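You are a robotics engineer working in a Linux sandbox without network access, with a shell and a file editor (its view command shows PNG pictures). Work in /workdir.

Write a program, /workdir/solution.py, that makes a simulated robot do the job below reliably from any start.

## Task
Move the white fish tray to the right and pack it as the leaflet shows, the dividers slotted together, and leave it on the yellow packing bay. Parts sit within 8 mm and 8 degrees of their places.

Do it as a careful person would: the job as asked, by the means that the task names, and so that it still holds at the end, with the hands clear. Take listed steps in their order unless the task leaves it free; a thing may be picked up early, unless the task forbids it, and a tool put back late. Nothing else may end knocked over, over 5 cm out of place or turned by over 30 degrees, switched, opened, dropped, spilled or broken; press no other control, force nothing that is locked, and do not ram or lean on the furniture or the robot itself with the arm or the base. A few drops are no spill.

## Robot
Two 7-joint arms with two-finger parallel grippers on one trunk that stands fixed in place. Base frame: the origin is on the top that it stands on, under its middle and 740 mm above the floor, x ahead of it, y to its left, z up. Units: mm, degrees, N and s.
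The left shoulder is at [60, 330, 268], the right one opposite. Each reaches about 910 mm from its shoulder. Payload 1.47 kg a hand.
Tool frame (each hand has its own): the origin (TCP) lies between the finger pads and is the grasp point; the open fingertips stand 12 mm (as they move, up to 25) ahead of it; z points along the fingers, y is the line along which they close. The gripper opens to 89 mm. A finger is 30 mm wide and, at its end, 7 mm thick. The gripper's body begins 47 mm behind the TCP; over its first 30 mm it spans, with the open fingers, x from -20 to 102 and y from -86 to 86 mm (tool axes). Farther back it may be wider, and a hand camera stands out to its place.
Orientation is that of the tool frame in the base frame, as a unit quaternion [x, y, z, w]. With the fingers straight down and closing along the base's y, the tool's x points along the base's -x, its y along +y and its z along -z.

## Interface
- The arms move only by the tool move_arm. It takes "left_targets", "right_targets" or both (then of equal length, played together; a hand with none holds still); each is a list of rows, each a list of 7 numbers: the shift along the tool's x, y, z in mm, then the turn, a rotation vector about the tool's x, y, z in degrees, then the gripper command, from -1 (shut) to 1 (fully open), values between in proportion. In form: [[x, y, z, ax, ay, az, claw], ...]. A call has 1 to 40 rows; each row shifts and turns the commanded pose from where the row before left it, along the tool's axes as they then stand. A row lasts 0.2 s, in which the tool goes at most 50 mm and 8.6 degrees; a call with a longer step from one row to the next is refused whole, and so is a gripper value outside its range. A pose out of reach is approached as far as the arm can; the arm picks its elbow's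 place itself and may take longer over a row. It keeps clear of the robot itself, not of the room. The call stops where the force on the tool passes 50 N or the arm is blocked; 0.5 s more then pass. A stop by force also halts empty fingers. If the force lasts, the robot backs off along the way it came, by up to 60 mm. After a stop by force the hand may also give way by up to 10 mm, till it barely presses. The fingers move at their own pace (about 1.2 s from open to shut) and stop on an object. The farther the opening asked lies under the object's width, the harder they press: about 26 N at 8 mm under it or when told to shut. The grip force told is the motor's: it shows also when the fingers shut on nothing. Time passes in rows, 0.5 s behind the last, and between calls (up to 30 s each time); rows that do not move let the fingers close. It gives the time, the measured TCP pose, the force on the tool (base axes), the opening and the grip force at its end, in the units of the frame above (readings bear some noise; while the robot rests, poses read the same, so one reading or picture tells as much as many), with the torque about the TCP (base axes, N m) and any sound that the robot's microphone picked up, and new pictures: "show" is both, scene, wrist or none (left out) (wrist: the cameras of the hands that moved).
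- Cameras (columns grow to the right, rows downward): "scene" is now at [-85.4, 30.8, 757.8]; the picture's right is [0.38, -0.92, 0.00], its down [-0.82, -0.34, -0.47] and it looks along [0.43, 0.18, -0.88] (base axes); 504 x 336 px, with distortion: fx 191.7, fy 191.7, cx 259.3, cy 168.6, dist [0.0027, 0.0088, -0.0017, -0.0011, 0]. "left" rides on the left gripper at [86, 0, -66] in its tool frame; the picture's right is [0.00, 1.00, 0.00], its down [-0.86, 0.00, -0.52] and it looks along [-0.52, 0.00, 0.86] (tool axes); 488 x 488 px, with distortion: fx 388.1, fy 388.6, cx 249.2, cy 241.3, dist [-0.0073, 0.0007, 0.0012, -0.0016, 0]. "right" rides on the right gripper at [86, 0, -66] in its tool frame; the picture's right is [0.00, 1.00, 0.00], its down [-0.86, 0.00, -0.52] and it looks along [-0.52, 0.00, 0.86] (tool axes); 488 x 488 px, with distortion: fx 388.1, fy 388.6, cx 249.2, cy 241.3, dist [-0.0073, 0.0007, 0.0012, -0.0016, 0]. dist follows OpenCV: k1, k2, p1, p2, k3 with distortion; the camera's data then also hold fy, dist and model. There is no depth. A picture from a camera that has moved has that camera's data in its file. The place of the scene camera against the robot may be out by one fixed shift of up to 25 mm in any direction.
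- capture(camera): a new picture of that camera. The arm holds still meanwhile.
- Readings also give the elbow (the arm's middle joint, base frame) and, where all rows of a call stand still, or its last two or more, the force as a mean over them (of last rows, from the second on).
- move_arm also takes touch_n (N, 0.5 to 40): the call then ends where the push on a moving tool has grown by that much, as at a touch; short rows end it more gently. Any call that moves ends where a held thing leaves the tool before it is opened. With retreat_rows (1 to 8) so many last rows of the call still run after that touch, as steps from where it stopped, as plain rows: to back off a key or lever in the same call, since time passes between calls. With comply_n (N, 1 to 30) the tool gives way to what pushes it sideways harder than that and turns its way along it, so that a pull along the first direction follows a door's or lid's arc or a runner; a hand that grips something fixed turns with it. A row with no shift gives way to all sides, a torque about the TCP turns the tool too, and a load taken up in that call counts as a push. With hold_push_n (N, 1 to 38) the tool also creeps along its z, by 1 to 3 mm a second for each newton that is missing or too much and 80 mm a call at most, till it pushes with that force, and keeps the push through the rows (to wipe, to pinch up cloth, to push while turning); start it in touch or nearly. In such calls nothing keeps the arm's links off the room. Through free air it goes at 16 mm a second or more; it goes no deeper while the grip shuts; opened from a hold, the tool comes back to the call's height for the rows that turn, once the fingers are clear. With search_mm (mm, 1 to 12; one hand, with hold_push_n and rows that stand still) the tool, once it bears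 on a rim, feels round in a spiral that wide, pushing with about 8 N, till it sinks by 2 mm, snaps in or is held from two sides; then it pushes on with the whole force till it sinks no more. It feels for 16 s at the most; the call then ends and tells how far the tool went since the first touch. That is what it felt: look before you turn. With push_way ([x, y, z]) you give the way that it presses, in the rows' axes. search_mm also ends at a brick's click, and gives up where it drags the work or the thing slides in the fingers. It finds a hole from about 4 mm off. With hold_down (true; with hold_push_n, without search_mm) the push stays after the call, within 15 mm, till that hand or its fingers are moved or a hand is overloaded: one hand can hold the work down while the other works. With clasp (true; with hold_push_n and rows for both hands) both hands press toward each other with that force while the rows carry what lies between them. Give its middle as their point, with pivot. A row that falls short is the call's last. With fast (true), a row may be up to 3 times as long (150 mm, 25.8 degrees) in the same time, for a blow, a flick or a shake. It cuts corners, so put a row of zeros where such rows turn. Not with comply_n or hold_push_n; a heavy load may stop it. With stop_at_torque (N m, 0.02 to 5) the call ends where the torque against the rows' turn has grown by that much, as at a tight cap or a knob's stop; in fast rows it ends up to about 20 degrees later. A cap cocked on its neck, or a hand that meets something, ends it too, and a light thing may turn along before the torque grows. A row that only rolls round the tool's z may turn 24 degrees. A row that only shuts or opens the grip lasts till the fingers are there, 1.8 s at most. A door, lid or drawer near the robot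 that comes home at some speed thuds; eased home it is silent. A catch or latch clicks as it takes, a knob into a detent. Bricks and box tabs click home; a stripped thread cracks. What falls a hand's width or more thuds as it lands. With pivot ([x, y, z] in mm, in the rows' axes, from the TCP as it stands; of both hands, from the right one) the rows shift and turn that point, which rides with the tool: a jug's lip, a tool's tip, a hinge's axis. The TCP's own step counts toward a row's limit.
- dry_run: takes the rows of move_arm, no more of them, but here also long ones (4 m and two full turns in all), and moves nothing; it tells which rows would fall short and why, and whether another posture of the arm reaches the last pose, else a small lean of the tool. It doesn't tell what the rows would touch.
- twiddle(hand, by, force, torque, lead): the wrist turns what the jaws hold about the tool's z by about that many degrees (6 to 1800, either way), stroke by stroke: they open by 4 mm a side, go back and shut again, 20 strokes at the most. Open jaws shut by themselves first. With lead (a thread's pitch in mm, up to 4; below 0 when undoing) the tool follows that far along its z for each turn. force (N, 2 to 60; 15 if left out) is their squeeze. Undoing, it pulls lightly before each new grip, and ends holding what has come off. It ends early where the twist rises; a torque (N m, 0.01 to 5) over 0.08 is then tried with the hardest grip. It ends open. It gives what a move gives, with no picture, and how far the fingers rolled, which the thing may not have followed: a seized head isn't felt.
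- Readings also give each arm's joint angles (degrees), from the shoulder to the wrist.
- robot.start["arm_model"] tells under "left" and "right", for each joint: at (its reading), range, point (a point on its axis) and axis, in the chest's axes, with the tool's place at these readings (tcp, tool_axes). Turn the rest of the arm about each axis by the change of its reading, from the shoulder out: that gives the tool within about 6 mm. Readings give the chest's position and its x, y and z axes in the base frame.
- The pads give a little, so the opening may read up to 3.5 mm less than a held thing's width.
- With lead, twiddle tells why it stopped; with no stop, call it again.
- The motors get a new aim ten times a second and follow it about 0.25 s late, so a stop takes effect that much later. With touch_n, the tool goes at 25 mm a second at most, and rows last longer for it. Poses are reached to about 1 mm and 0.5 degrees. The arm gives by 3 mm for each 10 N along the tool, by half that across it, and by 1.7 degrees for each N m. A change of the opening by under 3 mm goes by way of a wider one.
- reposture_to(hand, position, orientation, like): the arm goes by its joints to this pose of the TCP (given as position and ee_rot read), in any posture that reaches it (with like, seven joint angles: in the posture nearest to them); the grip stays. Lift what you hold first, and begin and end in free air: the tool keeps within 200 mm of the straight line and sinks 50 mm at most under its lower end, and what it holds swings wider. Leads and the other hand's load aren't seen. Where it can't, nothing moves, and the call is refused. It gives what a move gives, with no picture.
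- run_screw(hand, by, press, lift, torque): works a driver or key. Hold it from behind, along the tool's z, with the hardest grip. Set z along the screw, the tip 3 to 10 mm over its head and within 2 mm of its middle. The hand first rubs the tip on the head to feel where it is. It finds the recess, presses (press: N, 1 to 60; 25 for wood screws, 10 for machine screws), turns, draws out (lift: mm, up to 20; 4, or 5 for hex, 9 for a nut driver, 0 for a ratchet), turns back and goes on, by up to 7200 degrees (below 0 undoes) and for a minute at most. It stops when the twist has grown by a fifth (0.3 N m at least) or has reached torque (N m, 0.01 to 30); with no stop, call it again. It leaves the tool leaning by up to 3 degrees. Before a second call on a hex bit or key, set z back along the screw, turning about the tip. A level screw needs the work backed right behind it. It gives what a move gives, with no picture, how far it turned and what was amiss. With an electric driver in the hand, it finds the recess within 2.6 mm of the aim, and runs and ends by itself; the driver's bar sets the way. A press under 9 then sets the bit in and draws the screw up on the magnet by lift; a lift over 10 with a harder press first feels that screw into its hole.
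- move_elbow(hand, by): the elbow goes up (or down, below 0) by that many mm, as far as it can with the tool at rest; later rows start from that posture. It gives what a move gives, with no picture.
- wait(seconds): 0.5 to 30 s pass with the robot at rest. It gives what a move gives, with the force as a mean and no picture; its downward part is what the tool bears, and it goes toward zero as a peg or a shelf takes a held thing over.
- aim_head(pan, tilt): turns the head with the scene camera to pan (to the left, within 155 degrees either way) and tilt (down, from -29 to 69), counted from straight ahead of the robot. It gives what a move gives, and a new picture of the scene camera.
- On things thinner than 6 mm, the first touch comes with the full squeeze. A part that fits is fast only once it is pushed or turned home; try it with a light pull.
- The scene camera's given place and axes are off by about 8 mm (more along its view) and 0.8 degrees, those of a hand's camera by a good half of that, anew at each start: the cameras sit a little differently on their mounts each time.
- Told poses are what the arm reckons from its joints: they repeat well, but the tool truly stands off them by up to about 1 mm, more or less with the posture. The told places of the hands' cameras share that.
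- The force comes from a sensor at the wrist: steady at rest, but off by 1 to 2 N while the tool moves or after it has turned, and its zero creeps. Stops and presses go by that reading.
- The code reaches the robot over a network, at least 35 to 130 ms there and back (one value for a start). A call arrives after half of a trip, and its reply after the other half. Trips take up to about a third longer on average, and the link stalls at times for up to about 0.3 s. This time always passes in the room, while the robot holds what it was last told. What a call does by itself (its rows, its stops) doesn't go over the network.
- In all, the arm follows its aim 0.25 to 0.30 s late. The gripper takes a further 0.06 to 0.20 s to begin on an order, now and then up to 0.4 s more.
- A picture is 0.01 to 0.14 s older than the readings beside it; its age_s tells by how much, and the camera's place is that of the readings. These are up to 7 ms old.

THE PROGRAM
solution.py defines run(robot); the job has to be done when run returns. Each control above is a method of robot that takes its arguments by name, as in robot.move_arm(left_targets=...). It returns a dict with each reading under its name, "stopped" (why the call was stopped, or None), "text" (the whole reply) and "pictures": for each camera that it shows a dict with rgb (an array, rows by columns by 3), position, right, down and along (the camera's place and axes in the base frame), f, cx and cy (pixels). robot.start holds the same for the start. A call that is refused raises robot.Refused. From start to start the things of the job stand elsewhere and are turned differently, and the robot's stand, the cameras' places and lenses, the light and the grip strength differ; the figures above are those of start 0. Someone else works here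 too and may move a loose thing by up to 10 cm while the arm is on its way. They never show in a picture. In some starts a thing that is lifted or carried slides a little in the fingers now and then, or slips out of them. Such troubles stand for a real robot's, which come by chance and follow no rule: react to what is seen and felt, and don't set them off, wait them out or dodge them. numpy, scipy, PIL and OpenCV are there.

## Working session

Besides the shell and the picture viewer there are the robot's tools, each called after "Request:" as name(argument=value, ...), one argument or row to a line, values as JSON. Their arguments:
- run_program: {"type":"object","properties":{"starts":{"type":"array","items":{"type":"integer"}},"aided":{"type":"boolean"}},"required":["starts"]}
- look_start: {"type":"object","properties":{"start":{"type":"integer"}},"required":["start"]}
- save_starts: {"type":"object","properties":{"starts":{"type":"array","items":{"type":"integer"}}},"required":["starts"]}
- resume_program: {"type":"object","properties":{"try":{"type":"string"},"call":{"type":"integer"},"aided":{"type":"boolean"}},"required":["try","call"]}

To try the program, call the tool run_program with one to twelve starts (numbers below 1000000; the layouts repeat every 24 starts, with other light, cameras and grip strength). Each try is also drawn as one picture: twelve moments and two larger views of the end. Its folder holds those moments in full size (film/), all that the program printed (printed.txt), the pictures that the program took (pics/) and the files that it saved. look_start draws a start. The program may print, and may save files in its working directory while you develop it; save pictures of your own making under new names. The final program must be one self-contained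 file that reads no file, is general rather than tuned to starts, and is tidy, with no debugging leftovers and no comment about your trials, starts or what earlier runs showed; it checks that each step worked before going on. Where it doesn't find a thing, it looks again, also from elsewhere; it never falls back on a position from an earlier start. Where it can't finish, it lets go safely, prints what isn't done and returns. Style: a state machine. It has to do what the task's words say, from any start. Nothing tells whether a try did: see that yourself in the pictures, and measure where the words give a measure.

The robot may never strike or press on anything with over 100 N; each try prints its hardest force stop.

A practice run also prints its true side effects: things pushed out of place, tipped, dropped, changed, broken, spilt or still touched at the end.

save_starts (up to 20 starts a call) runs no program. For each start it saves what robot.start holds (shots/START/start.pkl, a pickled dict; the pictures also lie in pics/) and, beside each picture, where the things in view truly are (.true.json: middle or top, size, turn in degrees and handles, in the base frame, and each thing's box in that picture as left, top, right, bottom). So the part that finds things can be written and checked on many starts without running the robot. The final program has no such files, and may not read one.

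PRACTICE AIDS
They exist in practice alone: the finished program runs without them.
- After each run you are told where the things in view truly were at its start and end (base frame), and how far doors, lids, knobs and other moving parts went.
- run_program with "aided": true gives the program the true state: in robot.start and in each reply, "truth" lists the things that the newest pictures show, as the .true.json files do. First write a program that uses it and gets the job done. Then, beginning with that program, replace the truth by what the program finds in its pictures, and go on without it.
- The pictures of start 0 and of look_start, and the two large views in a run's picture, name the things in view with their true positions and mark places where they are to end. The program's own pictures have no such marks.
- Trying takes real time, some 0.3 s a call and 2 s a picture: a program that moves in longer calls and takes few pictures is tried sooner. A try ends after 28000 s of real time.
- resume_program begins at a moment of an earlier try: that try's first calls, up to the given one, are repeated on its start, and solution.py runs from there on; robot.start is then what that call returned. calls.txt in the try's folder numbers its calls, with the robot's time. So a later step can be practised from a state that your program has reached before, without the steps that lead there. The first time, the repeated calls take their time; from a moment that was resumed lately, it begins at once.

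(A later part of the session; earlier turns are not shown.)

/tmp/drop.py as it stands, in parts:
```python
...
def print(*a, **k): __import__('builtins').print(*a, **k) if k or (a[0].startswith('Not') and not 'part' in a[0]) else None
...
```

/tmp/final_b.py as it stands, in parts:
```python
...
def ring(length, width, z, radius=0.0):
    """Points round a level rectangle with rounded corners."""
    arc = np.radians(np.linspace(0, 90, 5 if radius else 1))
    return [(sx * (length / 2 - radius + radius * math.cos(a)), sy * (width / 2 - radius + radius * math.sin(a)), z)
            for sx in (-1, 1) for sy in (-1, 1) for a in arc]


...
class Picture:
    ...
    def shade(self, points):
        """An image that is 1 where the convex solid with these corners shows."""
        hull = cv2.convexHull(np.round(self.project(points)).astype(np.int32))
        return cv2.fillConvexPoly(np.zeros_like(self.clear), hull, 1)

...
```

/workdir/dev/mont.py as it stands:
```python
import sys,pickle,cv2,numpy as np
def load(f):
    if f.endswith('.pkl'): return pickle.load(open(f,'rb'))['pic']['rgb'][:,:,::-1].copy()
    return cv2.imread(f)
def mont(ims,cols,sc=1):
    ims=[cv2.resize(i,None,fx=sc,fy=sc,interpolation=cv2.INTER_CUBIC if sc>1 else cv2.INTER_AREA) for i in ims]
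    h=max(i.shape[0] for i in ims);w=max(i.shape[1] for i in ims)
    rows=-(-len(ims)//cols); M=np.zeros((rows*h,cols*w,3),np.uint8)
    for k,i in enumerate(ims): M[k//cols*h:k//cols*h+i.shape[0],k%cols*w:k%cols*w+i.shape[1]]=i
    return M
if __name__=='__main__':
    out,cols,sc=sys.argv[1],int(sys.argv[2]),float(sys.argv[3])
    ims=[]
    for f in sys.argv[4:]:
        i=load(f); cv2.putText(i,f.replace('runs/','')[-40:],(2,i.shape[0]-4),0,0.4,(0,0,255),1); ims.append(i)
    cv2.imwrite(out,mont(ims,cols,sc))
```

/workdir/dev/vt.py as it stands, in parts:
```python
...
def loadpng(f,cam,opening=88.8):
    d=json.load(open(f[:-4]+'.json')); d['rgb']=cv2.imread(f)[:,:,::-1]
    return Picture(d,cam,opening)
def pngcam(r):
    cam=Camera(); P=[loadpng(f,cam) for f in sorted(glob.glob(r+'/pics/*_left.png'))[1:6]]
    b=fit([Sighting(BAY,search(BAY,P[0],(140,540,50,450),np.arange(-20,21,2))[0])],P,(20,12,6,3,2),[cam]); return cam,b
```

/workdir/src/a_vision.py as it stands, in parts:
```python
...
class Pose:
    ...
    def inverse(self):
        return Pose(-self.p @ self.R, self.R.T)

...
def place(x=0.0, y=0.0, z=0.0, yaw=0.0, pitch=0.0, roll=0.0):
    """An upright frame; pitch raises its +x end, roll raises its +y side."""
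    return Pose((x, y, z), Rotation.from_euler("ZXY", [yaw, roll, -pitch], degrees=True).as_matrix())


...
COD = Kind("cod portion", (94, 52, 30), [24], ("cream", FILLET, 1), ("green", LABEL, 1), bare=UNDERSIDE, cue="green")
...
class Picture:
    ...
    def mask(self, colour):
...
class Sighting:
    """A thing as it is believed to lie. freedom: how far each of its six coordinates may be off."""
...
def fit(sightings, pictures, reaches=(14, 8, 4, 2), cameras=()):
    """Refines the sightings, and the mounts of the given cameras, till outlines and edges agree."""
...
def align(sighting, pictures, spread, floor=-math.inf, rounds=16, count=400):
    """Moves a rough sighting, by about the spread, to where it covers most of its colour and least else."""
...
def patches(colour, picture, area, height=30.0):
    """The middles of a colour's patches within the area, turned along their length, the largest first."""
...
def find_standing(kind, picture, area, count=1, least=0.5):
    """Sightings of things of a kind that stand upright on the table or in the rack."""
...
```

```bash
cd /workdir && cat src/b_arm.py; cat dev/vt.py; cat dev/mkres.py; ls runs/032_start415/pics/*.png | xargs -n1 basename | tr '\n' ' ' | sed 's/.png//g'
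```

```text
# ---------------------------------------------------------------- arms

FLIP = np.array([1.0, -1.0, -1.0])
FULL_OPENING = 88.9
SHOULDER = (60.0, 330.0)
CLEAR_HEIGHT = 200.0


class Setback(Exception):
    """A step did not work out."""


def viewpoint(target, distance, yaw=0.0, pitch=20.0, roll=0.0):
    """The hand pose from which its camera looks at the target."""
    hand = place(yaw=yaw, pitch=pitch, roll=roll)
    return hand + (np.asarray(target, float) - (hand @ HAND_CAMERA)(distance * UP))


class Arm:
    """One arm. Its hand frame is the tool frame turned over: x toward the camera, z up the wrist.

    held: the pose, in the hand frame, of the part that it holds.
    """

    def __init__(self, robot, side):
        self.robot, self.side = robot, side
        self.camera = Camera()
        self.asked_opening = FULL_OPENING
        self.held = None
        self.read(robot.start)

    def read(self, reply):
        axes = Rotation.from_quat(reply[self.side + "_ee_rot"]).as_matrix()
        self.pose = Pose(reply[self.side + "_position"], axes * FLIP)
        self.opening = reply[self.side + "_gripper_width"]
        return reply.get("stopped")

    def play(self, steps, **options):
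        claw = min(1.0, 2 * self.asked_opening / FULL_OPENING - 1)
        rows = [[*map(float, step * np.tile(FLIP, 2)), float(claw)] for step in steps]
        for first in range(0, len(rows), 40):
            stopped = self.read(self.robot.move_arm(**{self.side + "_targets": rows[first:first + 40]}, **options))
            if stopped:
                return stopped
        return None

    def steps(self, goals, stride, swing):
        poses = [self.pose]
        for goal in goals:
            start = poses[-1]
            whole = start.step_to(goal)
            count = max(1, math.ceil(np.linalg.norm(whole[:3]) / stride), math.ceil(np.linalg.norm(whole[3:]) / swing))
            poses += [start.nudged(whole * i / count) for i in range(1, count + 1)]
        return [a.step_to(b) for a, b in zip(poses, poses[1:])]

    def move(self, *goals, stride=35.0, swing=7.0, exact=False):
        """Goes through free air by way of the goals."""
        stopped = self.play(self.steps(goals, stride, swing))
        for _ in range(2):
            if stopped or agree(self.pose, goals[-1], *((1, 0.6) if exact else (5, 2))):
                break
            stopped = self.play(self.steps(goals[-1:], stride, swing))
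        if stopped:
            raise Setback(stopped)
        if not agree(self.pose, goals[-1], *((2.5, 1.5) if exact else (25, 6))):
            raise Setback(f"the {self.side} arm does not reach its goal")

    def feel(self, *goals, stride=3.0, swing=2.0, force=4.0):
        """Goes gently by way of the goals; False if the hand meets something on the way."""
        for goal in goals:
            touched = None
            while stopped := self.play(self.steps([goal], stride, swing), touch_n=force):
                if "as was asked" not in stopped:
                    raise Setback(stopped)
                if touched is not None and np.linalg.norm(self.pose.p - goal.p) > touched - 1.5:
                    return False
                touched, stride = np.linalg.norm(self.pose.p - goal.p), min(stride, 1.5)
        return True

    def rise(self, height):
        if self.pose.p[2] < height:
            self.move(self.pose.at_height(height), stride=20)

    def back_off(self):
        self.move(self.pose @ place(z=30), stride=8)
        self.rise(CLEAR_HEIGHT)

    def unwind(self, goal):
        """Goes to the goal by the joints, ending with the elbow up and the forearm untwisted."""
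        sign = -1 if self.side == "left" else 1
        bearing = math.degrees(math.atan2(goal.p[1] + sign * SHOULDER[1], goal.p[0] - SHOULDER[0]))
        turn = Rotation.from_matrix(goal.R * FLIP).as_quat().tolist()
        posture = [sign * bearing, -15, 0, 120, 0, 75, sign * (bearing - goal.yaw)]
        try:
            self.read(self.robot.reposture_to(hand=self.side, position=goal.p.tolist(), orientation=turn, like=posture))
        except self.robot.Refused:
            self.move(goal)

    def grip(self, opening):
        self.asked_opening = opening
        stopped = self.play([np.zeros(6)] * 2)
        if stopped:
            raise Setback(stopped)

    def take(self, part, width):
        self.grip(max(width - 7, 0))
        if not -3 < self.opening - width < 5:
            raise Setback(f"the fingers missed the {part.kind.name}")
        held = self.pose.inverse() @ part.pose
        self.held = held + (0, -held(part.kind.middle.p)[1], 0)

    @property
    def still_holds(self):
        return self.opening > self.asked_opening + 2

    def carry(self, *poses, exact=False):
        """Moves the held part by way of the poses."""
        self.move(*(pose @ self.held.inverse() for pose in poses), stride=22, swing=6, exact=exact)
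        if not self.still_holds:
            raise Setback("the part has slipped out of the fingers")

    def let_go(self, room):
        """Opens a crack first, so that a thin part settles between the fingers instead of toppling."""
        self.held, width = None, self.opening
        if room > 7:
            self.grip(width + 3.5)
        self.grip(width + room)
        self.back_off()

    def drag(self, start, *goals):
        """Sets the shut fingertips down at the start and, pressing lightly, slides them by way of the goals."""
        hand = start @ place(z=tip_reach(0))
        self.asked_opening = 0
        self.move(hand @ place(z=220), hand @ place(z=130))
        self.feel(hand @ place(z=-15), stride=5)
        steps = self.steps([goal @ start.inverse() @ self.pose for goal in goals], 2, 2)
        self.play([np.zeros(6)] * 3 + steps, hold_push_n=4, push_way=(-self.pose.R[2] * FLIP).tolist(), touch_n=15)
        self.back_off()

    def look(self):
        return Picture(self.robot.capture(camera=self.side)["pictures"][self.side], self.camera, self.opening)
import sys,glob,pickle,json,time
sys.path[:0]=['/workdir/src','/workdir/dev']
from a_vision import *
from mont import mont
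np.set_printoptions(precision=2,suppress=True,linewidth=200)
KINDS={'bay':BAY,'tray':TRAY,'long':LONG,'short':SHORT,'ice':ICE,'salmon':SALMON,'cod':COD}
def fold(a): return (a+90)%180-90
def load(f,cams):
    d=pickle.load(open(f,'rb')); h='left' if '_left' in f else 'right' if '_right' in f else 'scene'
    p=Picture(d['pic'],cams.setdefault(h,Camera()),d['last'].get(h+'_gripper_width')); p.truth=d['truth']; p.last=d['last']; p.f=f
    return p
def truths(truth,name):
    out=[]
    for t in truth:
        if name in t['name']:
            if 'top' in t: out.append(place(*t['top'],fold(t['yaw']+90)))
            elif t['tilt']<3: out.append(place(*t['centre'][:2],t['centre'][2]-t['size'][2]/2,fold(t['yaw'])))
    return out
def err(pose,ts):
    if not ts: return np.full(4,999.)
    t=min(ts,key=lambda t:np.linalg.norm(t.p-pose.p)); return np.r_[pose.p-t.p,fold(pose.yaw-t.yaw)]
def draw(p,ss,sc=2):
    im=cv2.resize(np.asarray(p.data['rgb'])[:,:,::-1],None,fx=sc,fy=sc,interpolation=cv2.INTER_CUBIC)
    T=lambda u:((u+.5)*sc-.5)
    for s in ss:
        for c,v,_ in s.kind.outlines:
            cv2.polylines(im,[cv2.convexHull((T(p.project(s.pose(v)))*16).astype(np.int32))],True,(255,0,255),1,cv2.LINE_AA,4)
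            e=Edges(p,(c,v,_),s.pose,4)
            for u,m in zip(e.pixels,e.misses(s.pose)): cv2.circle(im,tuple((T(u)*16).astype(int)),24,(0,255,0) if abs(m)<.7 else (0,0,255),-1,cv2.LINE_AA,4)
    return im
def calibrated(pat='runs/00[67]_*'):
    C={}
    for r in sorted(glob.glob(pat)):
        cams=C[r]={}
        P=[load(f,cams) for f in sorted(glob.glob(r+'/snap*_bay.pkl')+glob.glob(r+'/snap*_tray.pkl'))]
        b=Sighting(BAY,search(BAY,P[0],(200,500,100,450),range(-6,7,3))[0]); fit([b],P,cameras=[cams['left']])
        print(r,cams['left'].mount,err(b.pose,truths(P[0].truth,'bay')),round(b.match,2))
    return C
import re
def runcams(r,upto=None):
    """cameras as the run calibrated them"""
    cams={'left':Camera(),'right':Camera()}
    ms=[np.array(eval(l.split('mount')[1])) for l in open(r+'/log.txt') if 'mount' in l]
    cams['left'].mount=ms[0]; cams['right'].mount=ms[1] if len(ms)>1 else np.zeros(6)
    for h in cams:
        fs=sorted(glob.glob(r+f'/snap*_{h}_*.pkl'))
        if fs: load(fs[0],cams)
    return cams
def runbay(r):
    l=[l for l in open(r+'/log.txt') if 'fit packing bay' in l][0]; v=np.array(re.search(r'\[(.*?)\]',l)[1].split(),float); return place(*v[:4])
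def loadpng(f,cam,opening=88.8):
    d=json.load(open(f[:-4]+'.json')); d['rgb']=cv2.imread(f)[:,:,::-1]
    return Picture(d,cam,opening)
def pngcam(r):
    cam=Camera(); P=[loadpng(f,cam) for f in sorted(glob.glob(r+'/pics/*_left.png'))[1:6]]
    b=fit([Sighting(BAY,search(BAY,P[0],(140,540,50,450),np.arange(-20,21,2))[0])],P,(20,12,6,3,2),[cam]); return cam,b
"""usage: mkres.py run  -> a build that knows that run's bay and camera mount"""
import sys,os; sys.path[:0]=['/workdir/dev']
from vt import *
r='runs/'+sys.argv[1]; b=runbay(r); c=runcams(r)
open('/tmp/res.py','w').write(f'''
def find_bay(self):
    self.bay = place(*{b.p.tolist()}, {b.yaw}); self.left.camera.mount = np.array({c["left"].mount.tolist()}); self.left.camera.cast = np.array({c["left"].cast.tolist()})
    self.tray = self.berth
    return self.inspect
Job.find_bay = find_bay
''')
os.system('./mk.sh /tmp/res.py')
000_left 000_right 000_scene 008_left 010_left 013_left 015_left 018_left 020_left 026_left 029_left 037_left 039_left 045_left 046_right 050_left 052_left 061_right 078_left 079_right 082_left 084_left 093_right 109_left 110_right 112_left 114_left 123_right 138_left 139_right 142_left 144_left 152_right 153_left 157_right 162_left 163_right 165_left 168_left 176_right 177_left 180_right 185_left 186_right 189_left 191_left 199_right 200_left 203_right 208_left 209_right 212_left 214_left 222_right 223_left 226_right 231_left 232_right 234_left 237_left 244_right 245_left 250_right 255_left 256_right 258_left 260_left 273_left 275_right 278_left 280_left 282_left 284_left 286_left 288_left 317_left 319_right 321_left 323_left 325_left 327_left 330_left 332_left 335_left 337_left 339_left 342_left 347_left 349_left 355_left 363_left 365_left 371_left 372_right 374_left 376_left 378_left 380_left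 383_left 385_left 388_left 390_left 392_left 395_left 400_left 402_left 408_left 410_left 412_left 418_left 419_right 421_left 423_left 427_left 435_left 437_right 439_left 441_left 444_left 446_left 448_left 450_left 453_left 455_left 457_left 460_left 465_left 467_left 473_left 476_left 479_left 486_left 489_left 492_left 498_left 500_left 502_left 508_left 509_right 511_left 513_left 516_left 525_left 527_right 529_left 531_left 534_left 543_left 545_right 547_left 549_left 552_left 560_left 562_right 564_left 566_left 570_left 572_left 574_left 576_left 578_left 580_left 582_left 584_left 586_left 588_left 591_left 597_left 599_left 605_left 607_left 609_left 615_left 616_right 618_left 620_left 623_left 625_left 628_left 630_left 632_left 634_left 636_left 638_left 640_left 642_left 645_left 650_left 652_left 659_left 662_left 665_left 673_left 674_right 676_left 678_left 681_left 683_left 685_left 687_left 689_left 691_left 693_left 696_left 698_left 700_left 703_left 707_left 709_left 715_left 717_left 719_left 725_left 726_right 728_left 730_left 733_left 742_left 744_right 746_left 748_left 750_left 752_left 754_left 756_left 759_left 761_left 763_left 777_left 779_right 781_left 783_left 785_left 787_left 789_left 791_left 794_left 796_left 798_left 808_right 809_left 812_right 817_left 818_right 
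```

```bash
cd /workdir && P=runs/032_start415/pics; python3 dev/mont.py /tmp/e.png 4 1 $P/260_left.png $P/273_left.png $P/278_left.png $P/280_left.png $P/282_left.png $P/284_left.png $P/286_left.png $P/288_left.png $P/317_left.png $P/321_left.png $P/323_left.png $P/325_left.png; sed -n 258,320p runs/032_start415/calls.txt | cut -c1-200
```

```text
258 478.6 s move_arm
259 479.4 s move_arm
260 482.3 s move_arm
261 484.4 s move_arm
262 485.8 s move_arm
263 487.2 s move_arm
264 488.6 s move_arm
265 490.9 s reposture_to
266 494.9 s move_arm
267 503.5 s move_arm
268 504.6 s move_arm
269 506.1 s move_arm
270 507.5 s move_arm
271 508.9 s move_arm
272 510.8 s move_arm
273 512.2 s move_arm
274 512.2 s capture
275 515.0 s move_arm
276 515.0 s capture
277 517.6 s reposture_to
278 517.6 s capture
279 520.4 s move_arm
280 520.4 s capture
281 524.2 s move_arm
282 524.3 s capture
283 529.8 s reposture_to
284 529.8 s capture
285 532.4 s move_arm
286 532.5 s capture
287 536.4 s move_arm
288 536.4 s capture
289 542.4 s reposture_to
290 546.0 s reposture_to
291 546.1 s capture
292 548.7 s move_arm
293 548.7 s capture
294 552.5 s move_arm
295 552.5 s capture
296 555.9 s reposture_to
297 558.9 s move_arm
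298 558.9 s capture
299 561.4 s move_arm
300 565.9 s move_arm
301 566.7 s move_arm
302 566.7 s capture
303 571.5 s move_arm
304 571.5 s capture
305 573.0 s move_arm
306 574.4 s move_arm
307 576.7 s move_arm
308 578.3 s move_arm
309 585.4 s move_arm
310 585.5 s capture
311 586.8 s move_arm
312 588.1 s move_arm
313 589.7 s move_arm
314 591.2 s move_arm
315 592.7 s move_arm
316 594.0 s move_arm
317 594.1 s capture
318 595.5 s move_arm
319 595.6 s capture
320 596.4 s move_arm
```

View /tmp/e.png

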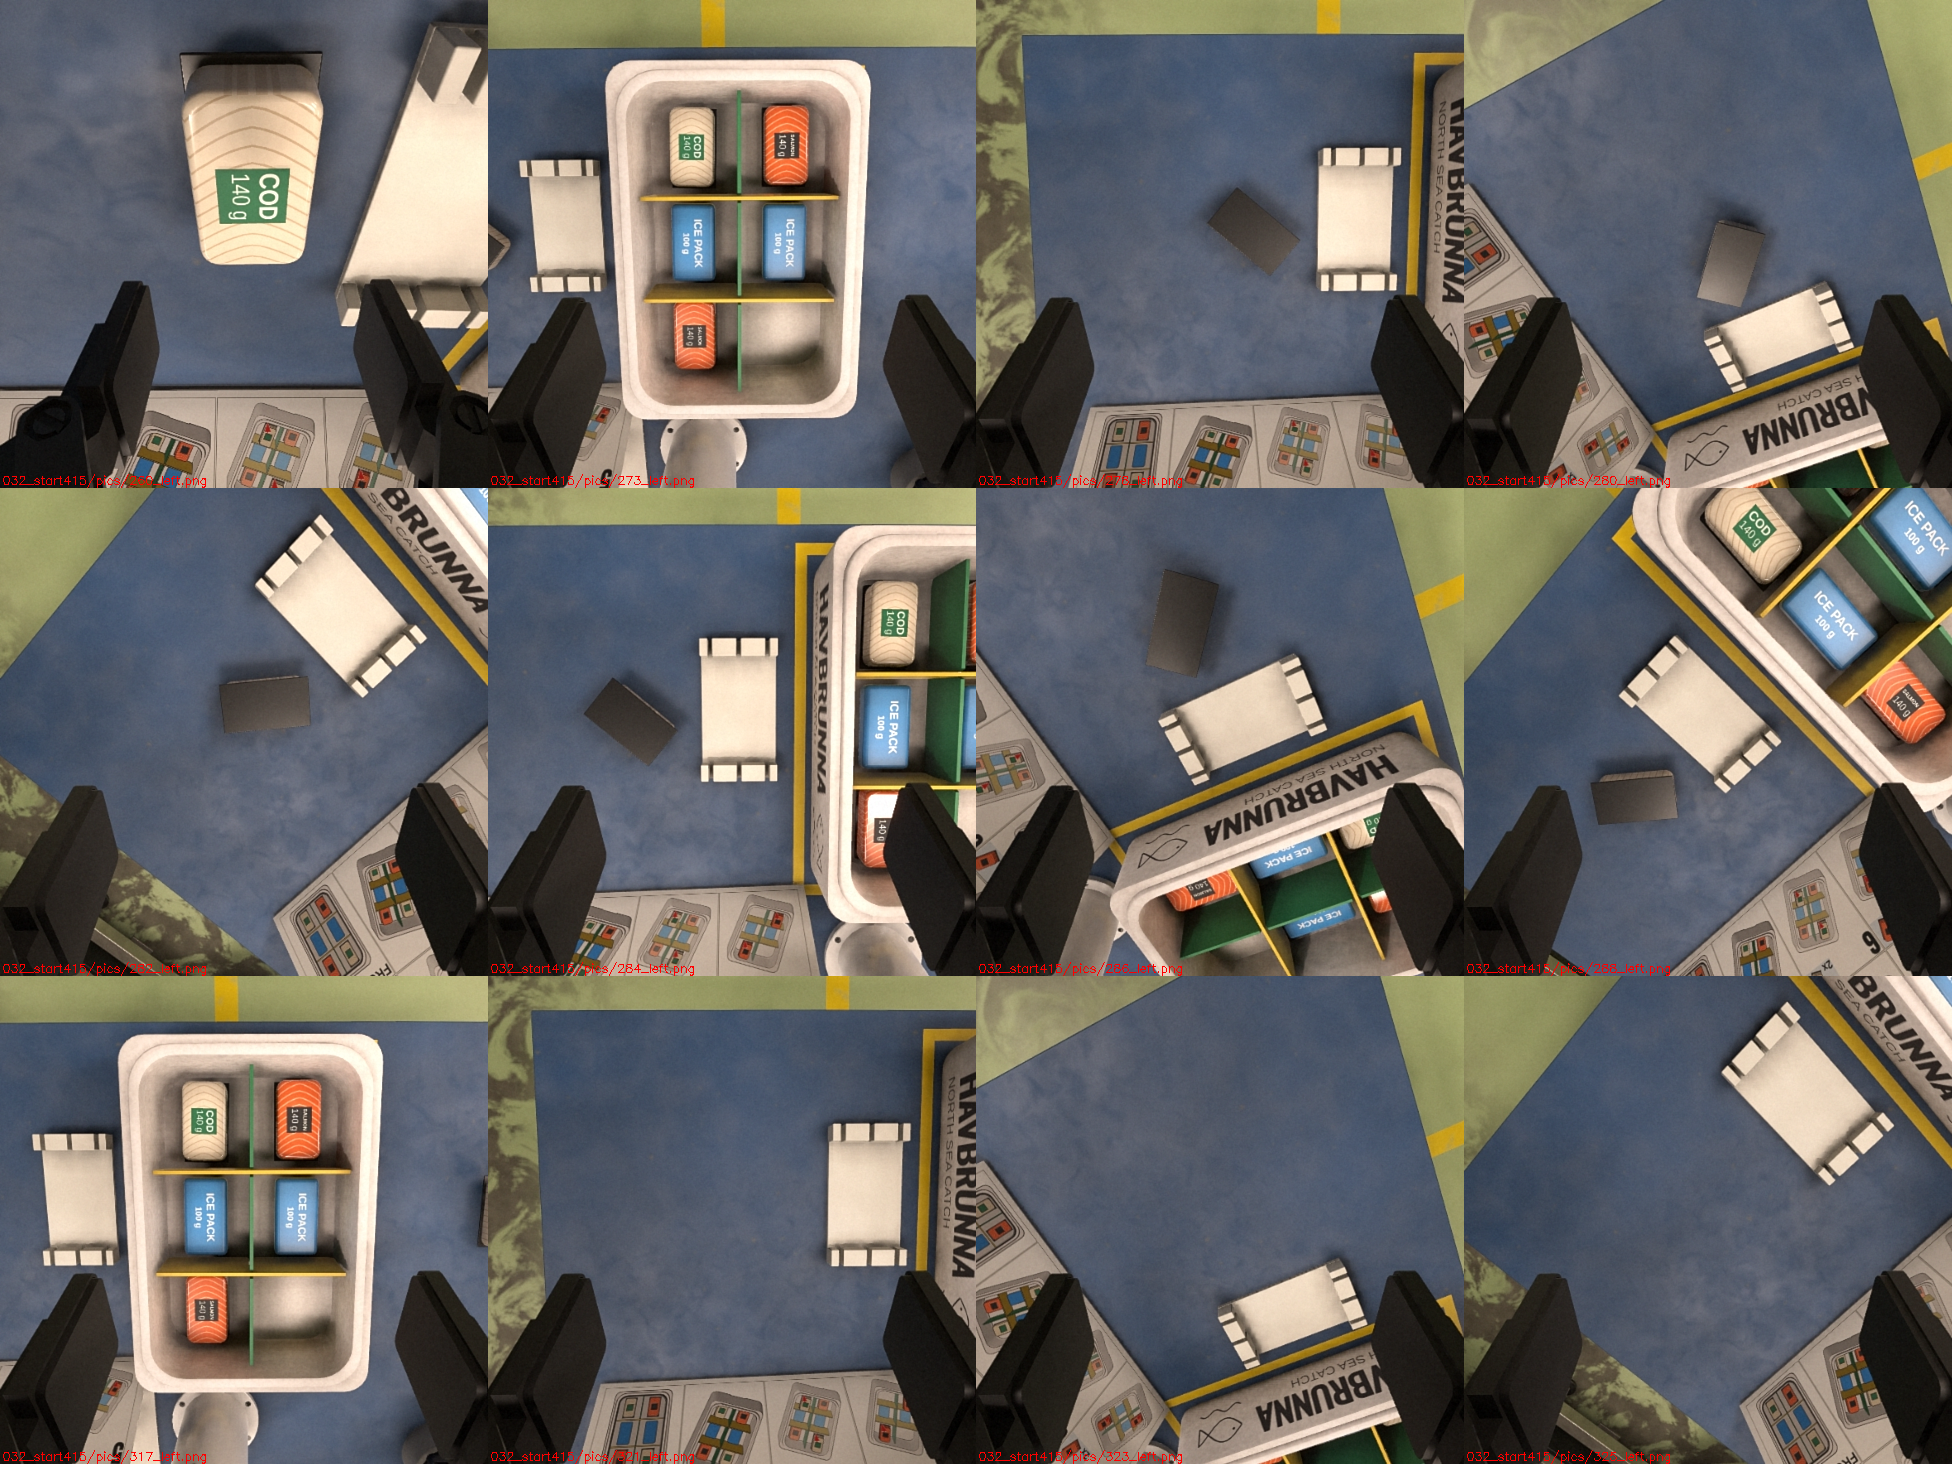

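```bash
cd /workdir && P=runs/032_start415/pics; python3 dev/mont.py /tmp/e.png 4 1 $P/335_left.png $P/337_left.png $P/339_left.png $P/388_left.png $P/453_left.png $P/502_left.png $P/511_left.png $P/516_left.png $P/529_left.png $P/534_left.png $P/584_left.png $P/638_left.png $P/696_left.png $P/759_left.png $P/794_left.png $P/817_left.png; ls runs/032_start415/
```

```text
calls.txt
film
film.png
pics
printed.txt
solution.py
```

View /tmp/e.png

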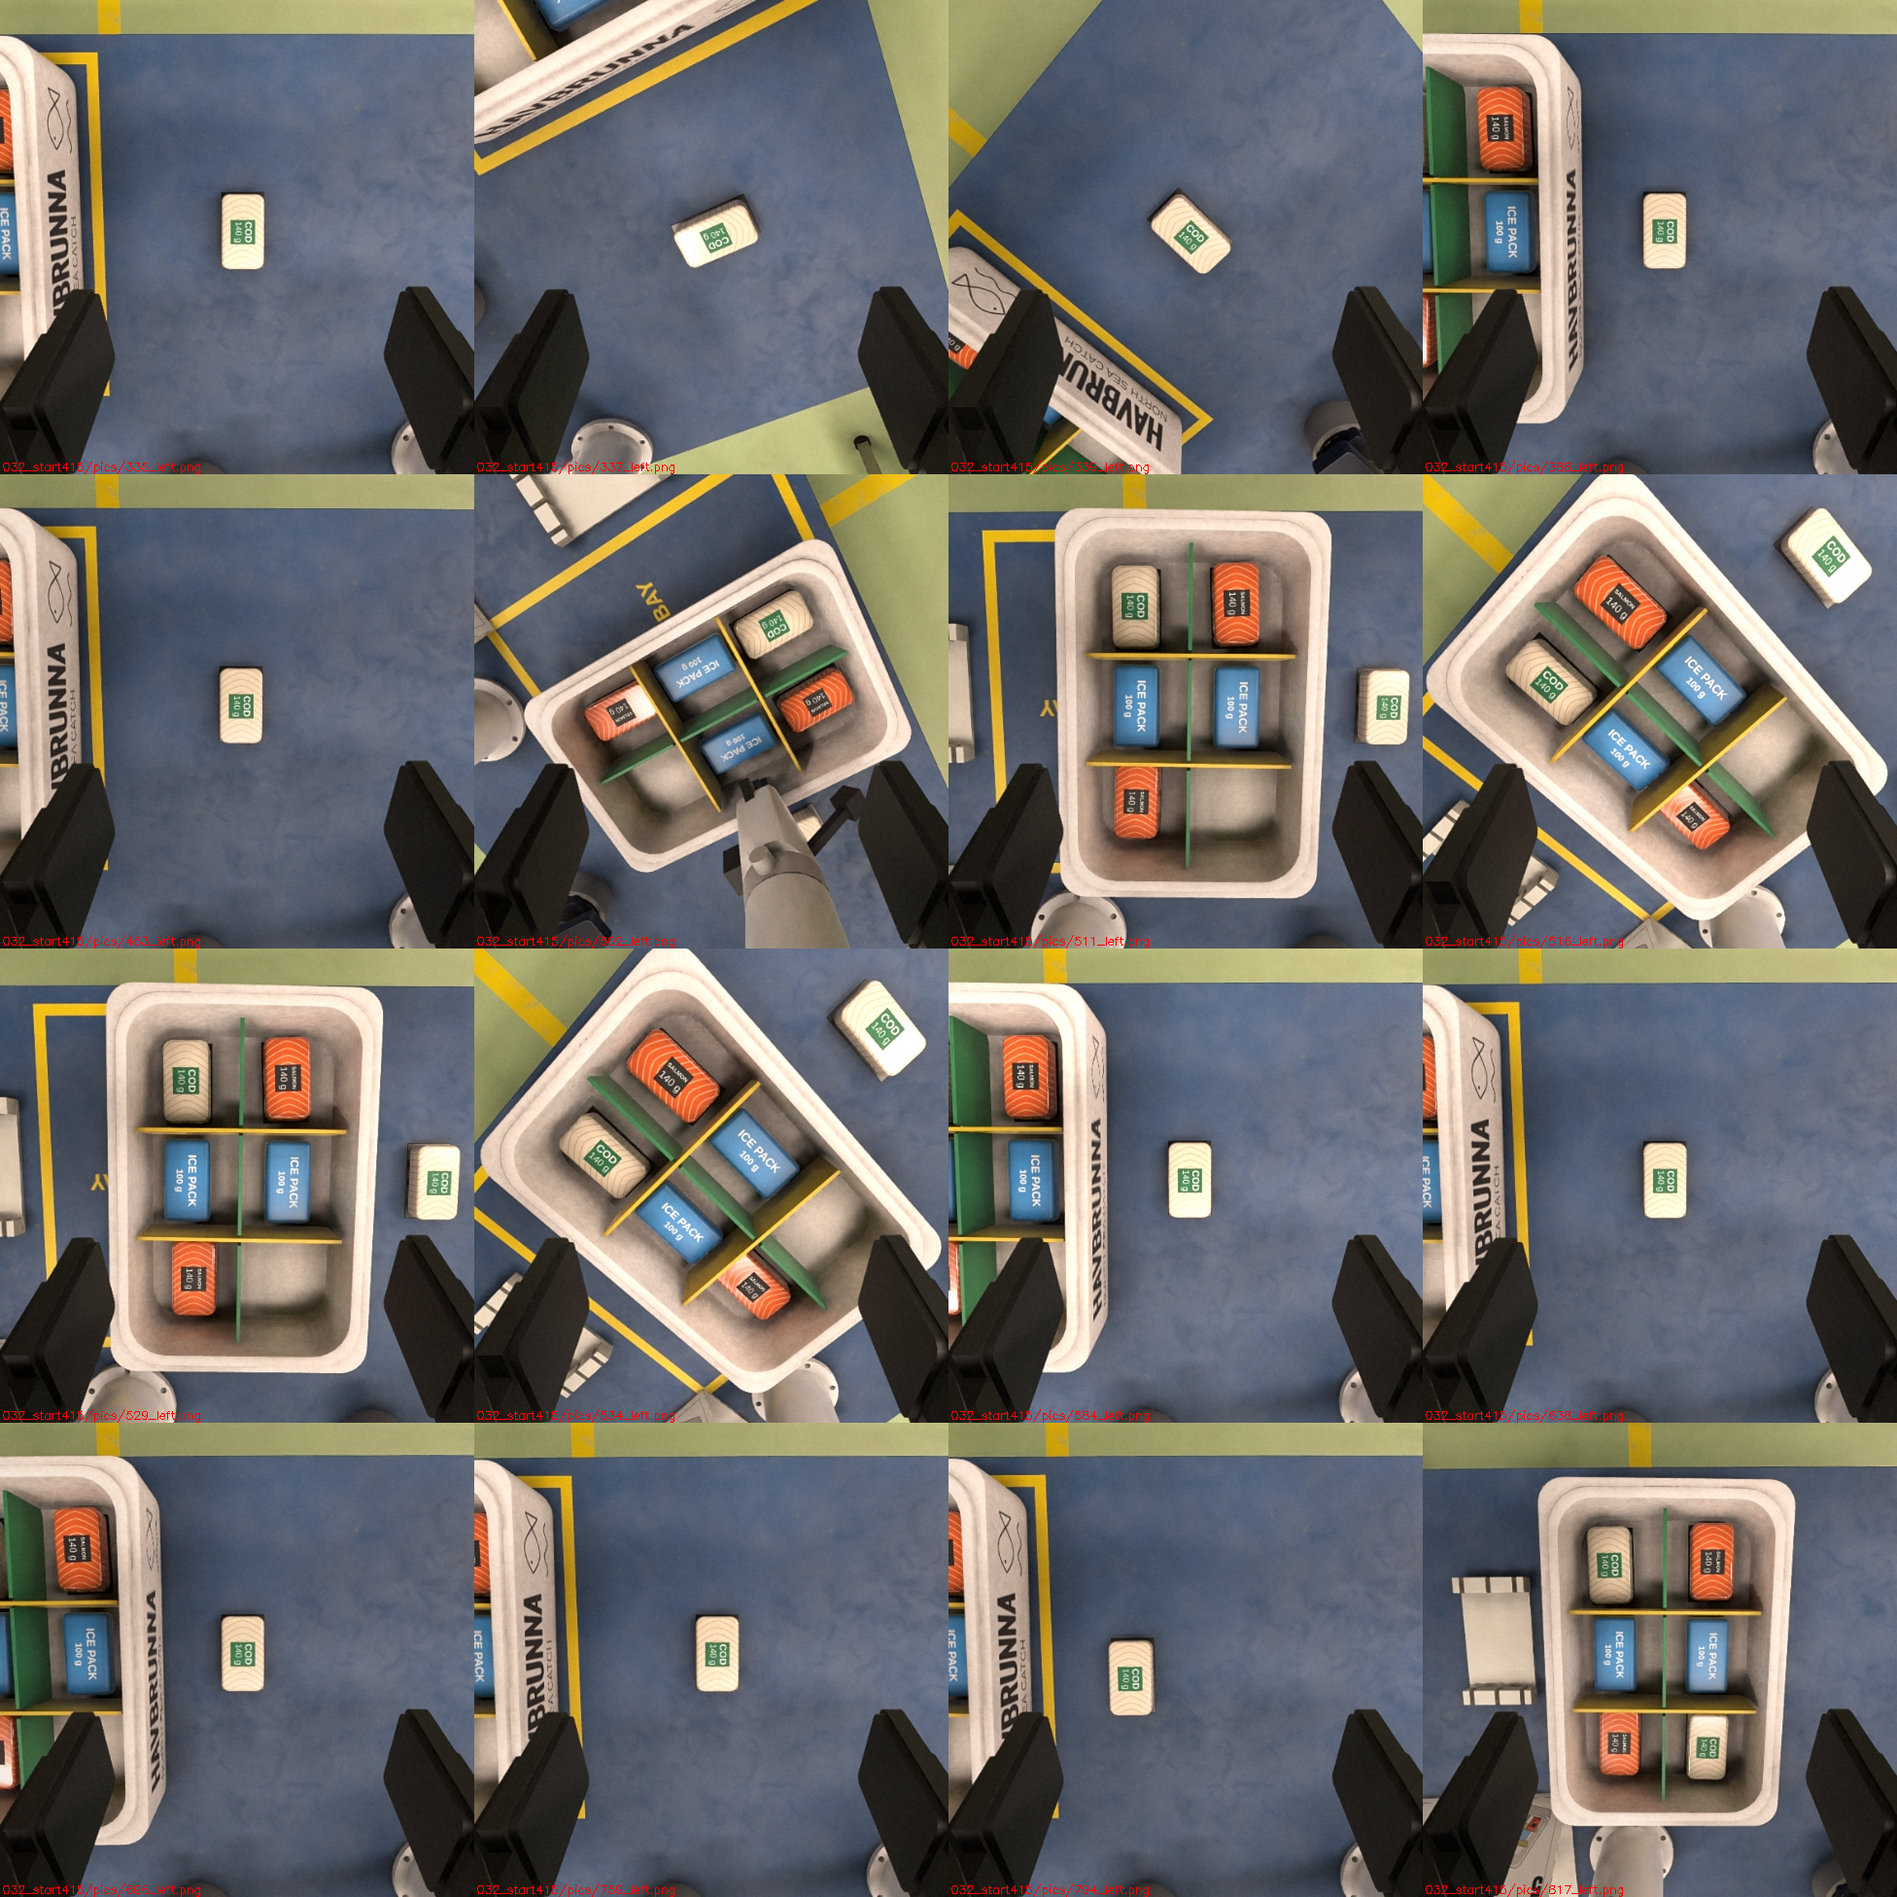

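```bash
cd /workdir && cat > /tmp/t1.py <<'E'
import sys; sys.path[:0]=['/workdir/dev']
from vt import *
import a_vision
r='runs/032_start415'; cam,b=pngcam(r); print(cam.mount,cam.cast,b.pose.p)
ims=[]
for trio in [(335,337,339),(388,390,392),(453,455,457),(759,761,763)]:
    P=[loadpng(f'{r}/pics/{n}_left.png',cam) for n in trio]
    area=(100,600,-400,150)
    kind=COD
    roughs = patches(kind.colour, P[0], area, 30)[:4]
    roughs += [rough @ place(yaw=yaw) for rough in patches(kind.cue, P[0], area)[:2] for yaw in (0, 90)]
    for rough, roll in itertools.product(roughs, (0, 90)):
        guess = Sighting(kind, rough @ place(roll=roll) @ kind.middle.inverse())
        seen = align(guess, P, (20, 20, 20, 20, 10, 10), 0)
        out=[]
        for flip in (0,180):
            pose = seen.pose @ kind.middle @ place(roll=flip) @ kind.middle.inverse()
            s=fit([Sighting(kind, pose, (3, 3, 3, 3, 2, 2))], P, (8, 4, 2)); out.append((round(s.match,2),round(s.pose.tilt)))
        print(trio[0],rough.p,round(rough.yaw),roll,'->',seen.pose.p,round(seen.pose.tilt),round(seen.cover,2),out)
    print([(s.pose.p,s.match) for s in find_standing(COD,P[0],area,4)])
    for p in P: ims.append((p.mask('cream')[...,None]*np.ones(3)*255).astype(np.uint8))
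cv2.imwrite('/tmp/e.png',np.vstack([np.hstack(ims[:3]),np.hstack(ims[9:12])]))
E
python3 /tmp/t1.py
```

```text
[-1.84  8.11 -7.28 -0.22  0.17  0.61] [ 0.13 -0.1 ] [365.1  274.98   0.  ]
335 [442. 140.  30.] 0 0 -> [391.06 157.46  34.95] 13 0.76 [(np.float64(0.09), 19), (np.float64(0.13), 162)]
335 [442. 140.  30.] 0 90 -> [421.8  151.83  98.86] 68 0.7 [(np.float64(0.09), 71), (np.float64(0.1), 111)]
335 [368. -66.  30.] 180 0 -> [365.78 -60.4   -0.52] 4 0.58 [(np.float64(0.8), 1), (np.float64(0.49), 178)]
335 [368. -66.  30.] 180 90 -> [366.54 -66.26  21.5 ] 92 0.58 [(np.float64(0.24), 96), (np.float64(0.32), 93)]
335 [364. -64.  30.] 90 0 -> [413.38 -63.9   37.48] 90 0.53 [(np.float64(0.11), 90), (np.float64(0.1), 90)]
335 [364. -64.  30.] 90 90 -> [382.08 -67.65  48.02] 101 0.56 [(np.float64(0.07), 99), (np.float64(0.21), 82)]
335 [364. -64.  30.] 180 0 -> [365.79 -60.66  -0.27] 4 0.58 [(np.float64(0.8), 1), (np.float64(0.48), 177)]
335 [364. -64.  30.] 180 90 -> [366.43 -66.    21.86] 92 0.58 [(np.float64(0.24), 96), (np.float64(0.36), 87)]
[(array([365.51, -64.97,   0.  ]), np.float64(0.7375))]
388 [360.  92.  30.] 0 0 -> [383.71  55.43  33.58] 2 0.89 [(np.float64(0.12), 3), (np.float64(0.16), 169)]
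388 [360.  92.  30.] 0 90 -> [384.69  64.21  33.46] 25 0.88 [(np.float64(0.2), 10), (np.float64(0.19), 169)]
388 [364. -64.  30.] 180 0 -> [367.18 -66.96  23.63] 76 0.53 [(np.float64(0.21), 80), (np.float64(0.41), 100)]
388 [364. -64.  30.] 180 90 -> [366.89 -66.91  23.23] 76 0.53 [(np.float64(0.22), 80), (np.float64(0.41), 100)]
388 [488. 130.  30.] 180 0 -> [519.13  58.61  41.85] 31 0.96 [(np.float64(0.05), 29), (np.float64(0.05), 149)]
388 [488. 130.  30.] 180 90 -> [518.88  58.41  43.89] 32 0.96 [(np.float64(0.05), 31), (np.float64(0.06), 149)]
388 [364. -64.  30.] 90 0 -> [350.54 -61.09  25.69] 73 0.41 [(np.float64(0.07), 74), (np.float64(0.2), 103)]
388 [364. -64.  30.] 90 90 -> [322.58 -59.11  40.29] 107 0.41 [(np.float64(0.2), 108), (np.float64(0.08), 74)]
388 [364. -64.  30.] 180 0 -> [367.18 -66.96  23.63] 76 0.53 [(np.float64(0.21), 80), (np.float64(0.41), 100)]
388 [364. -64.  30.] 180 90 -> [366.89 -66.91  23.23] 76 0.53 [(np.float64(0.22), 80), (np.float64(0.41), 100)]
[]
453 [442. 138.  30.] 180 0 -> [387.09 155.29  57.08] 15 0.78 [(np.float64(0.07), 12), (np.float64(0.09), 168)]
453 [442. 138.  30.] 180 90 -> [435.81 124.71 105.25] 109 0.72 [(np.float64(0.07), 103), (np.float64(0.1), 70)]
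453 [364. -64.  30.] 180 0 -> [366.76 -65.55   6.22] 14 0.56 [(np.float64(0.87), 1), (np.float64(0.5), 177)]
453 [364. -64.  30.] 180 90 -> [366.9  -68.13  24.17] 74 0.59 [(np.float64(0.22), 72), (np.float64(0.49), 119)]
453 [364. -64.  30.] 90 0 -> [350.77 -48.12  23.02] 78 0.48 [(np.float64(0.13), 74), (np.float64(0.19), 107)]
453 [364. -64.  30.] 90 90 -> [328.58 -59.31  50.89] 107 0.55 [(np.float64(0.27), 110), (np.float64(0.08), 76)]
453 [364. -64.  30.] 180 0 -> [366.76 -65.55   6.22] 14 0.56 [(np.float64(0.87), 1), (np.float64(0.5), 177)]
453 [364. -64.  30.] 180 90 -> [366.9  -68.13  24.17] 74 0.59 [(np.float64(0.22), 72), (np.float64(0.49), 119)]
[(array([365.  , -64.53,   0.  ]), np.float64(0.9708333333333333))]
759 [442. 138.  30.] 0 0 -> [366.56 159.28  90.22] 71 0.81 [(np.float64(0.08), 71), (np.float64(0.08), 107)]
759 [442. 138.  30.] 0 90 -> [359.88 156.73 104.53] 70 0.8 [(np.float64(0.08), 70), (np.float64(0.12), 102)]
759 [364. -64.  30.] 180 0 -> [363.88 -62.55   6.94] 3 0.72 [(np.float64(0.89), 1), (np.float64(0.56), 179)]
759 [364. -64.  30.] 180 90 -> [362.96 -67.42  15.4 ] 26 0.69 [(np.float64(0.66), 31), (np.float64(0.54), 143)]
759 [364. -64.  30.] 90 0 -> [382.02 -68.63  45.72] 88 0.74 [(np.float64(0.13), 91), (np.float64(0.14), 91)]
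759 [364. -64.  30.] 90 90 -> [382.18 -58.52  43.43] 87 0.7 [(np.float64(0.13), 90), (np.float64(0.12), 91)]
759 [364. -64.  30.] 180 0 -> [363.88 -62.55   6.94] 3 0.72 [(np.float64(0.89), 1), (np.float64(0.56), 179)]
759 [364. -64.  30.] 180 90 -> [362.96 -67.42  15.4 ] 26 0.69 [(np.float64(0.66), 31), (np.float64(0.54), 143)]
[(array([365.2 , -64.39,   0.  ]), np.float64(0.8916666666666666))]
```

View /tmp/e.png

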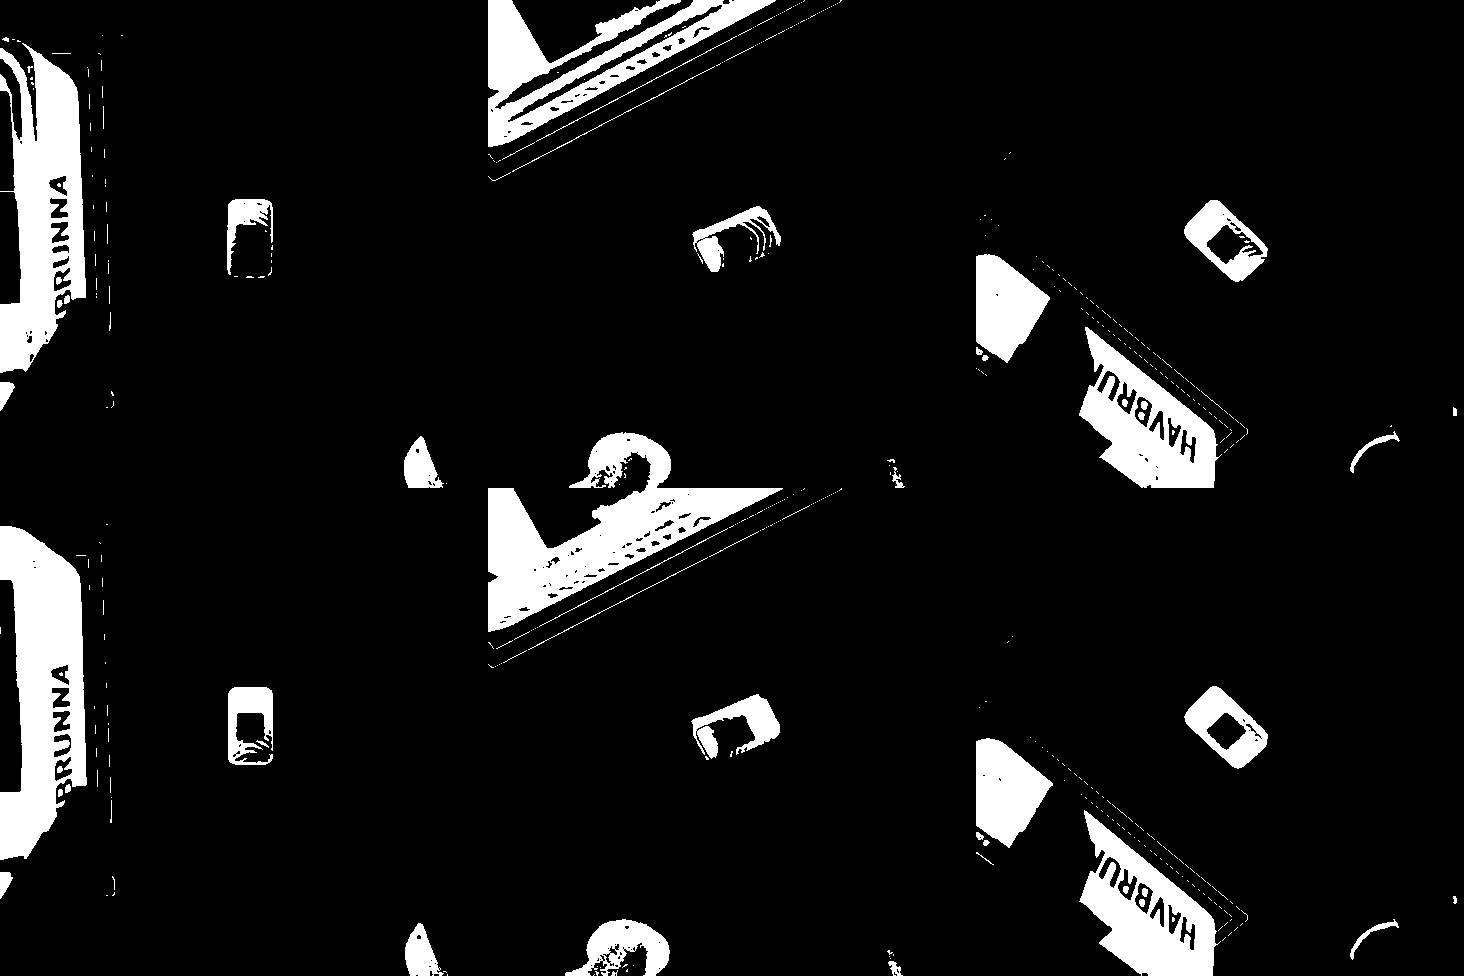

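```bash
cd /workdir && cat > /tmp/t2.py <<'E'
import sys; sys.path[:0]=['/workdir/dev']
from vt import *
r='runs/032_start415'; cam,b=pngcam(r)
for n in (335,337,388,390):
    p=loadpng(f'{r}/pics/{n}_left.png',cam)
    pose=place(365,-64.5,0)
    m=(p.shade(pose(ring(80,42,30)))>0)&(p.shade(pose(ring(36,36,30)))==0)&(p.mask('cream')==0)
    v=p.rgb[m]; print(n,m.sum(),np.percentile(v,[1,10,50,90],axis=0).round().tolist())
E
python3 /tmp/t2.py; for s in 408 409 411 416 417 418 419; do echo == $s; cat runs/032_start$s/printed.txt; done; cat dev/margins.py; ls runs/032_start418/pics/*.png | xargs -n1 basename | head -80 | tr '\n' ' ' | sed 's/.png//g'
```

```text
335 836 [[249.0, 237.0, 197.0], [251.0, 241.0, 201.0], [254.0, 251.0, 216.0], [255.0, 254.0, 225.0]]
337 767 [[249.0, 235.0, 196.0], [252.0, 239.0, 201.0], [254.0, 244.0, 207.0], [255.0, 253.0, 229.0]]
388 229 [[251.0, 236.0, 204.0], [253.0, 238.0, 206.0], [255.0, 241.0, 210.0], [255.0, 244.0, 215.0]]
390 911 [[239.0, 237.0, 200.0], [250.0, 244.0, 205.0], [254.0, 252.0, 216.0], [255.0, 255.0, 222.0]]
== 408
pick: the fingers have no room beside the salmon portion
== 409
pick: the fingers have no room beside the salmon portion
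== 411
pick: the fingers missed the cod portion
== 416
pick: stopped in row 5 (left hand): the held thing left the tool; the commanded pose is now the measured one
pick: stopped in row 5 (left hand): the held thing left the tool; the commanded pose is now the measured one
pick: stopped in row 2 (left hand): the held thing left the tool; the commanded pose is now the measured one
== 417
pick: the fingers have no room beside the cod portion
== 418
pick: stopped in row 5 (left hand): the held thing left the tool; the commanded pose is now the measured one
pick: the fingers missed the long divider
pick: the fingers missed the long divider
pick: the fingers missed the long divider
pick: the fingers have no room beside the cod portion
== 419
pick: stopped in row 5 (left hand): the held thing left the tool; the commanded pose is now the measured one
pick: stopped in row 4 (left hand): the held thing left the tool; the commanded pose is now the measured one
pick: stopped in row 5 (left hand): the held thing left the tool; the commanded pose is now the measured one
pick: the fingers missed the cod portion
import glob,re,sys,collections,numpy as np
D=collections.defaultdict(lambda:([],[]))
for f in sum((glob.glob(f'/workdir/runs/{p}*/log.txt') for p in sys.argv[1:]),[]):
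    for l in open(f):
        if l.startswith('STATE'): st=l.split()[1]
        if '.pkl' in l: cam=l.split('_')[1][0]
        m=re.search(r'fit (\w+) .*step \[([^\]]*)\] match ([\d.]+) view ([\d.]+) ERR \[([^\]]*)\]',l)
        if m:
            e=np.array(m[5].split(),float); s=np.array(m[2].split(),float)
            good=np.linalg.norm(e[:2])<6 and abs(e[2])<8 and abs(e[3])<4
            if float(m[4])<.6 and st!='lay_in': continue
            if good: D[st,cam,m[1]][0].append(float(m[3]))
            elif np.linalg.norm(e[:3])>20 and (st!='inspect' or m[1]=='fish' or np.linalg.norm(s[:3])<8 and abs(s[5])<7): D[st,cam,m[1]][1].append(float(m[3]))
for k in sorted(D):
    g,b=map(sorted,D[k]); print(*k,len(g),'low',*g[:4],'| false',len(b),*b[-3:])
000_left 000_right 000_scene 008_left 010_left 013_left 015_left 018_left 020_left 026_left 029_left 037_left 039_left 046_left 047_right 049_left 052_left 064_left 066_right 069_left 071_left 074_left 076_left 080_left 083_left 090_left 092_left 098_left 099_right 101_left 104_left 106_left 121_left 123_right 126_left 128_left 130_left 133_left 136_left 139_left 145_left 147_left 153_left 154_right 156_left 159_left 161_left 175_left 177_right 179_left 181_left 184_left 193_left 194_right 196_left 198_left 201_left 214_left 216_right 218_left 221_left 223_left 232_left 233_right 236_left 238_left 240_left 271_left 275_left 277_left 284_left 286_left 291_left 292_right 294_left 296_left 299_left 301_left 303_left 305_left xargs: basename: terminated by signal 13
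```

```bash
cd /workdir && P=runs/032_start418/pics; python3 dev/mont.py /tmp/e.png 4 1 $P/069_left.png $P/071_left.png $P/101_left.png $P/104_left.png $P/126_left.png $P/128_left.png $P/156_left.png $P/159_left.png $P/179_left.png $P/181_left.png $P/196_left.png $P/198_left.png $P/218_left.png $P/221_left.png $P/236_left.png $P/238_left.png
```

```text
(no output)
```

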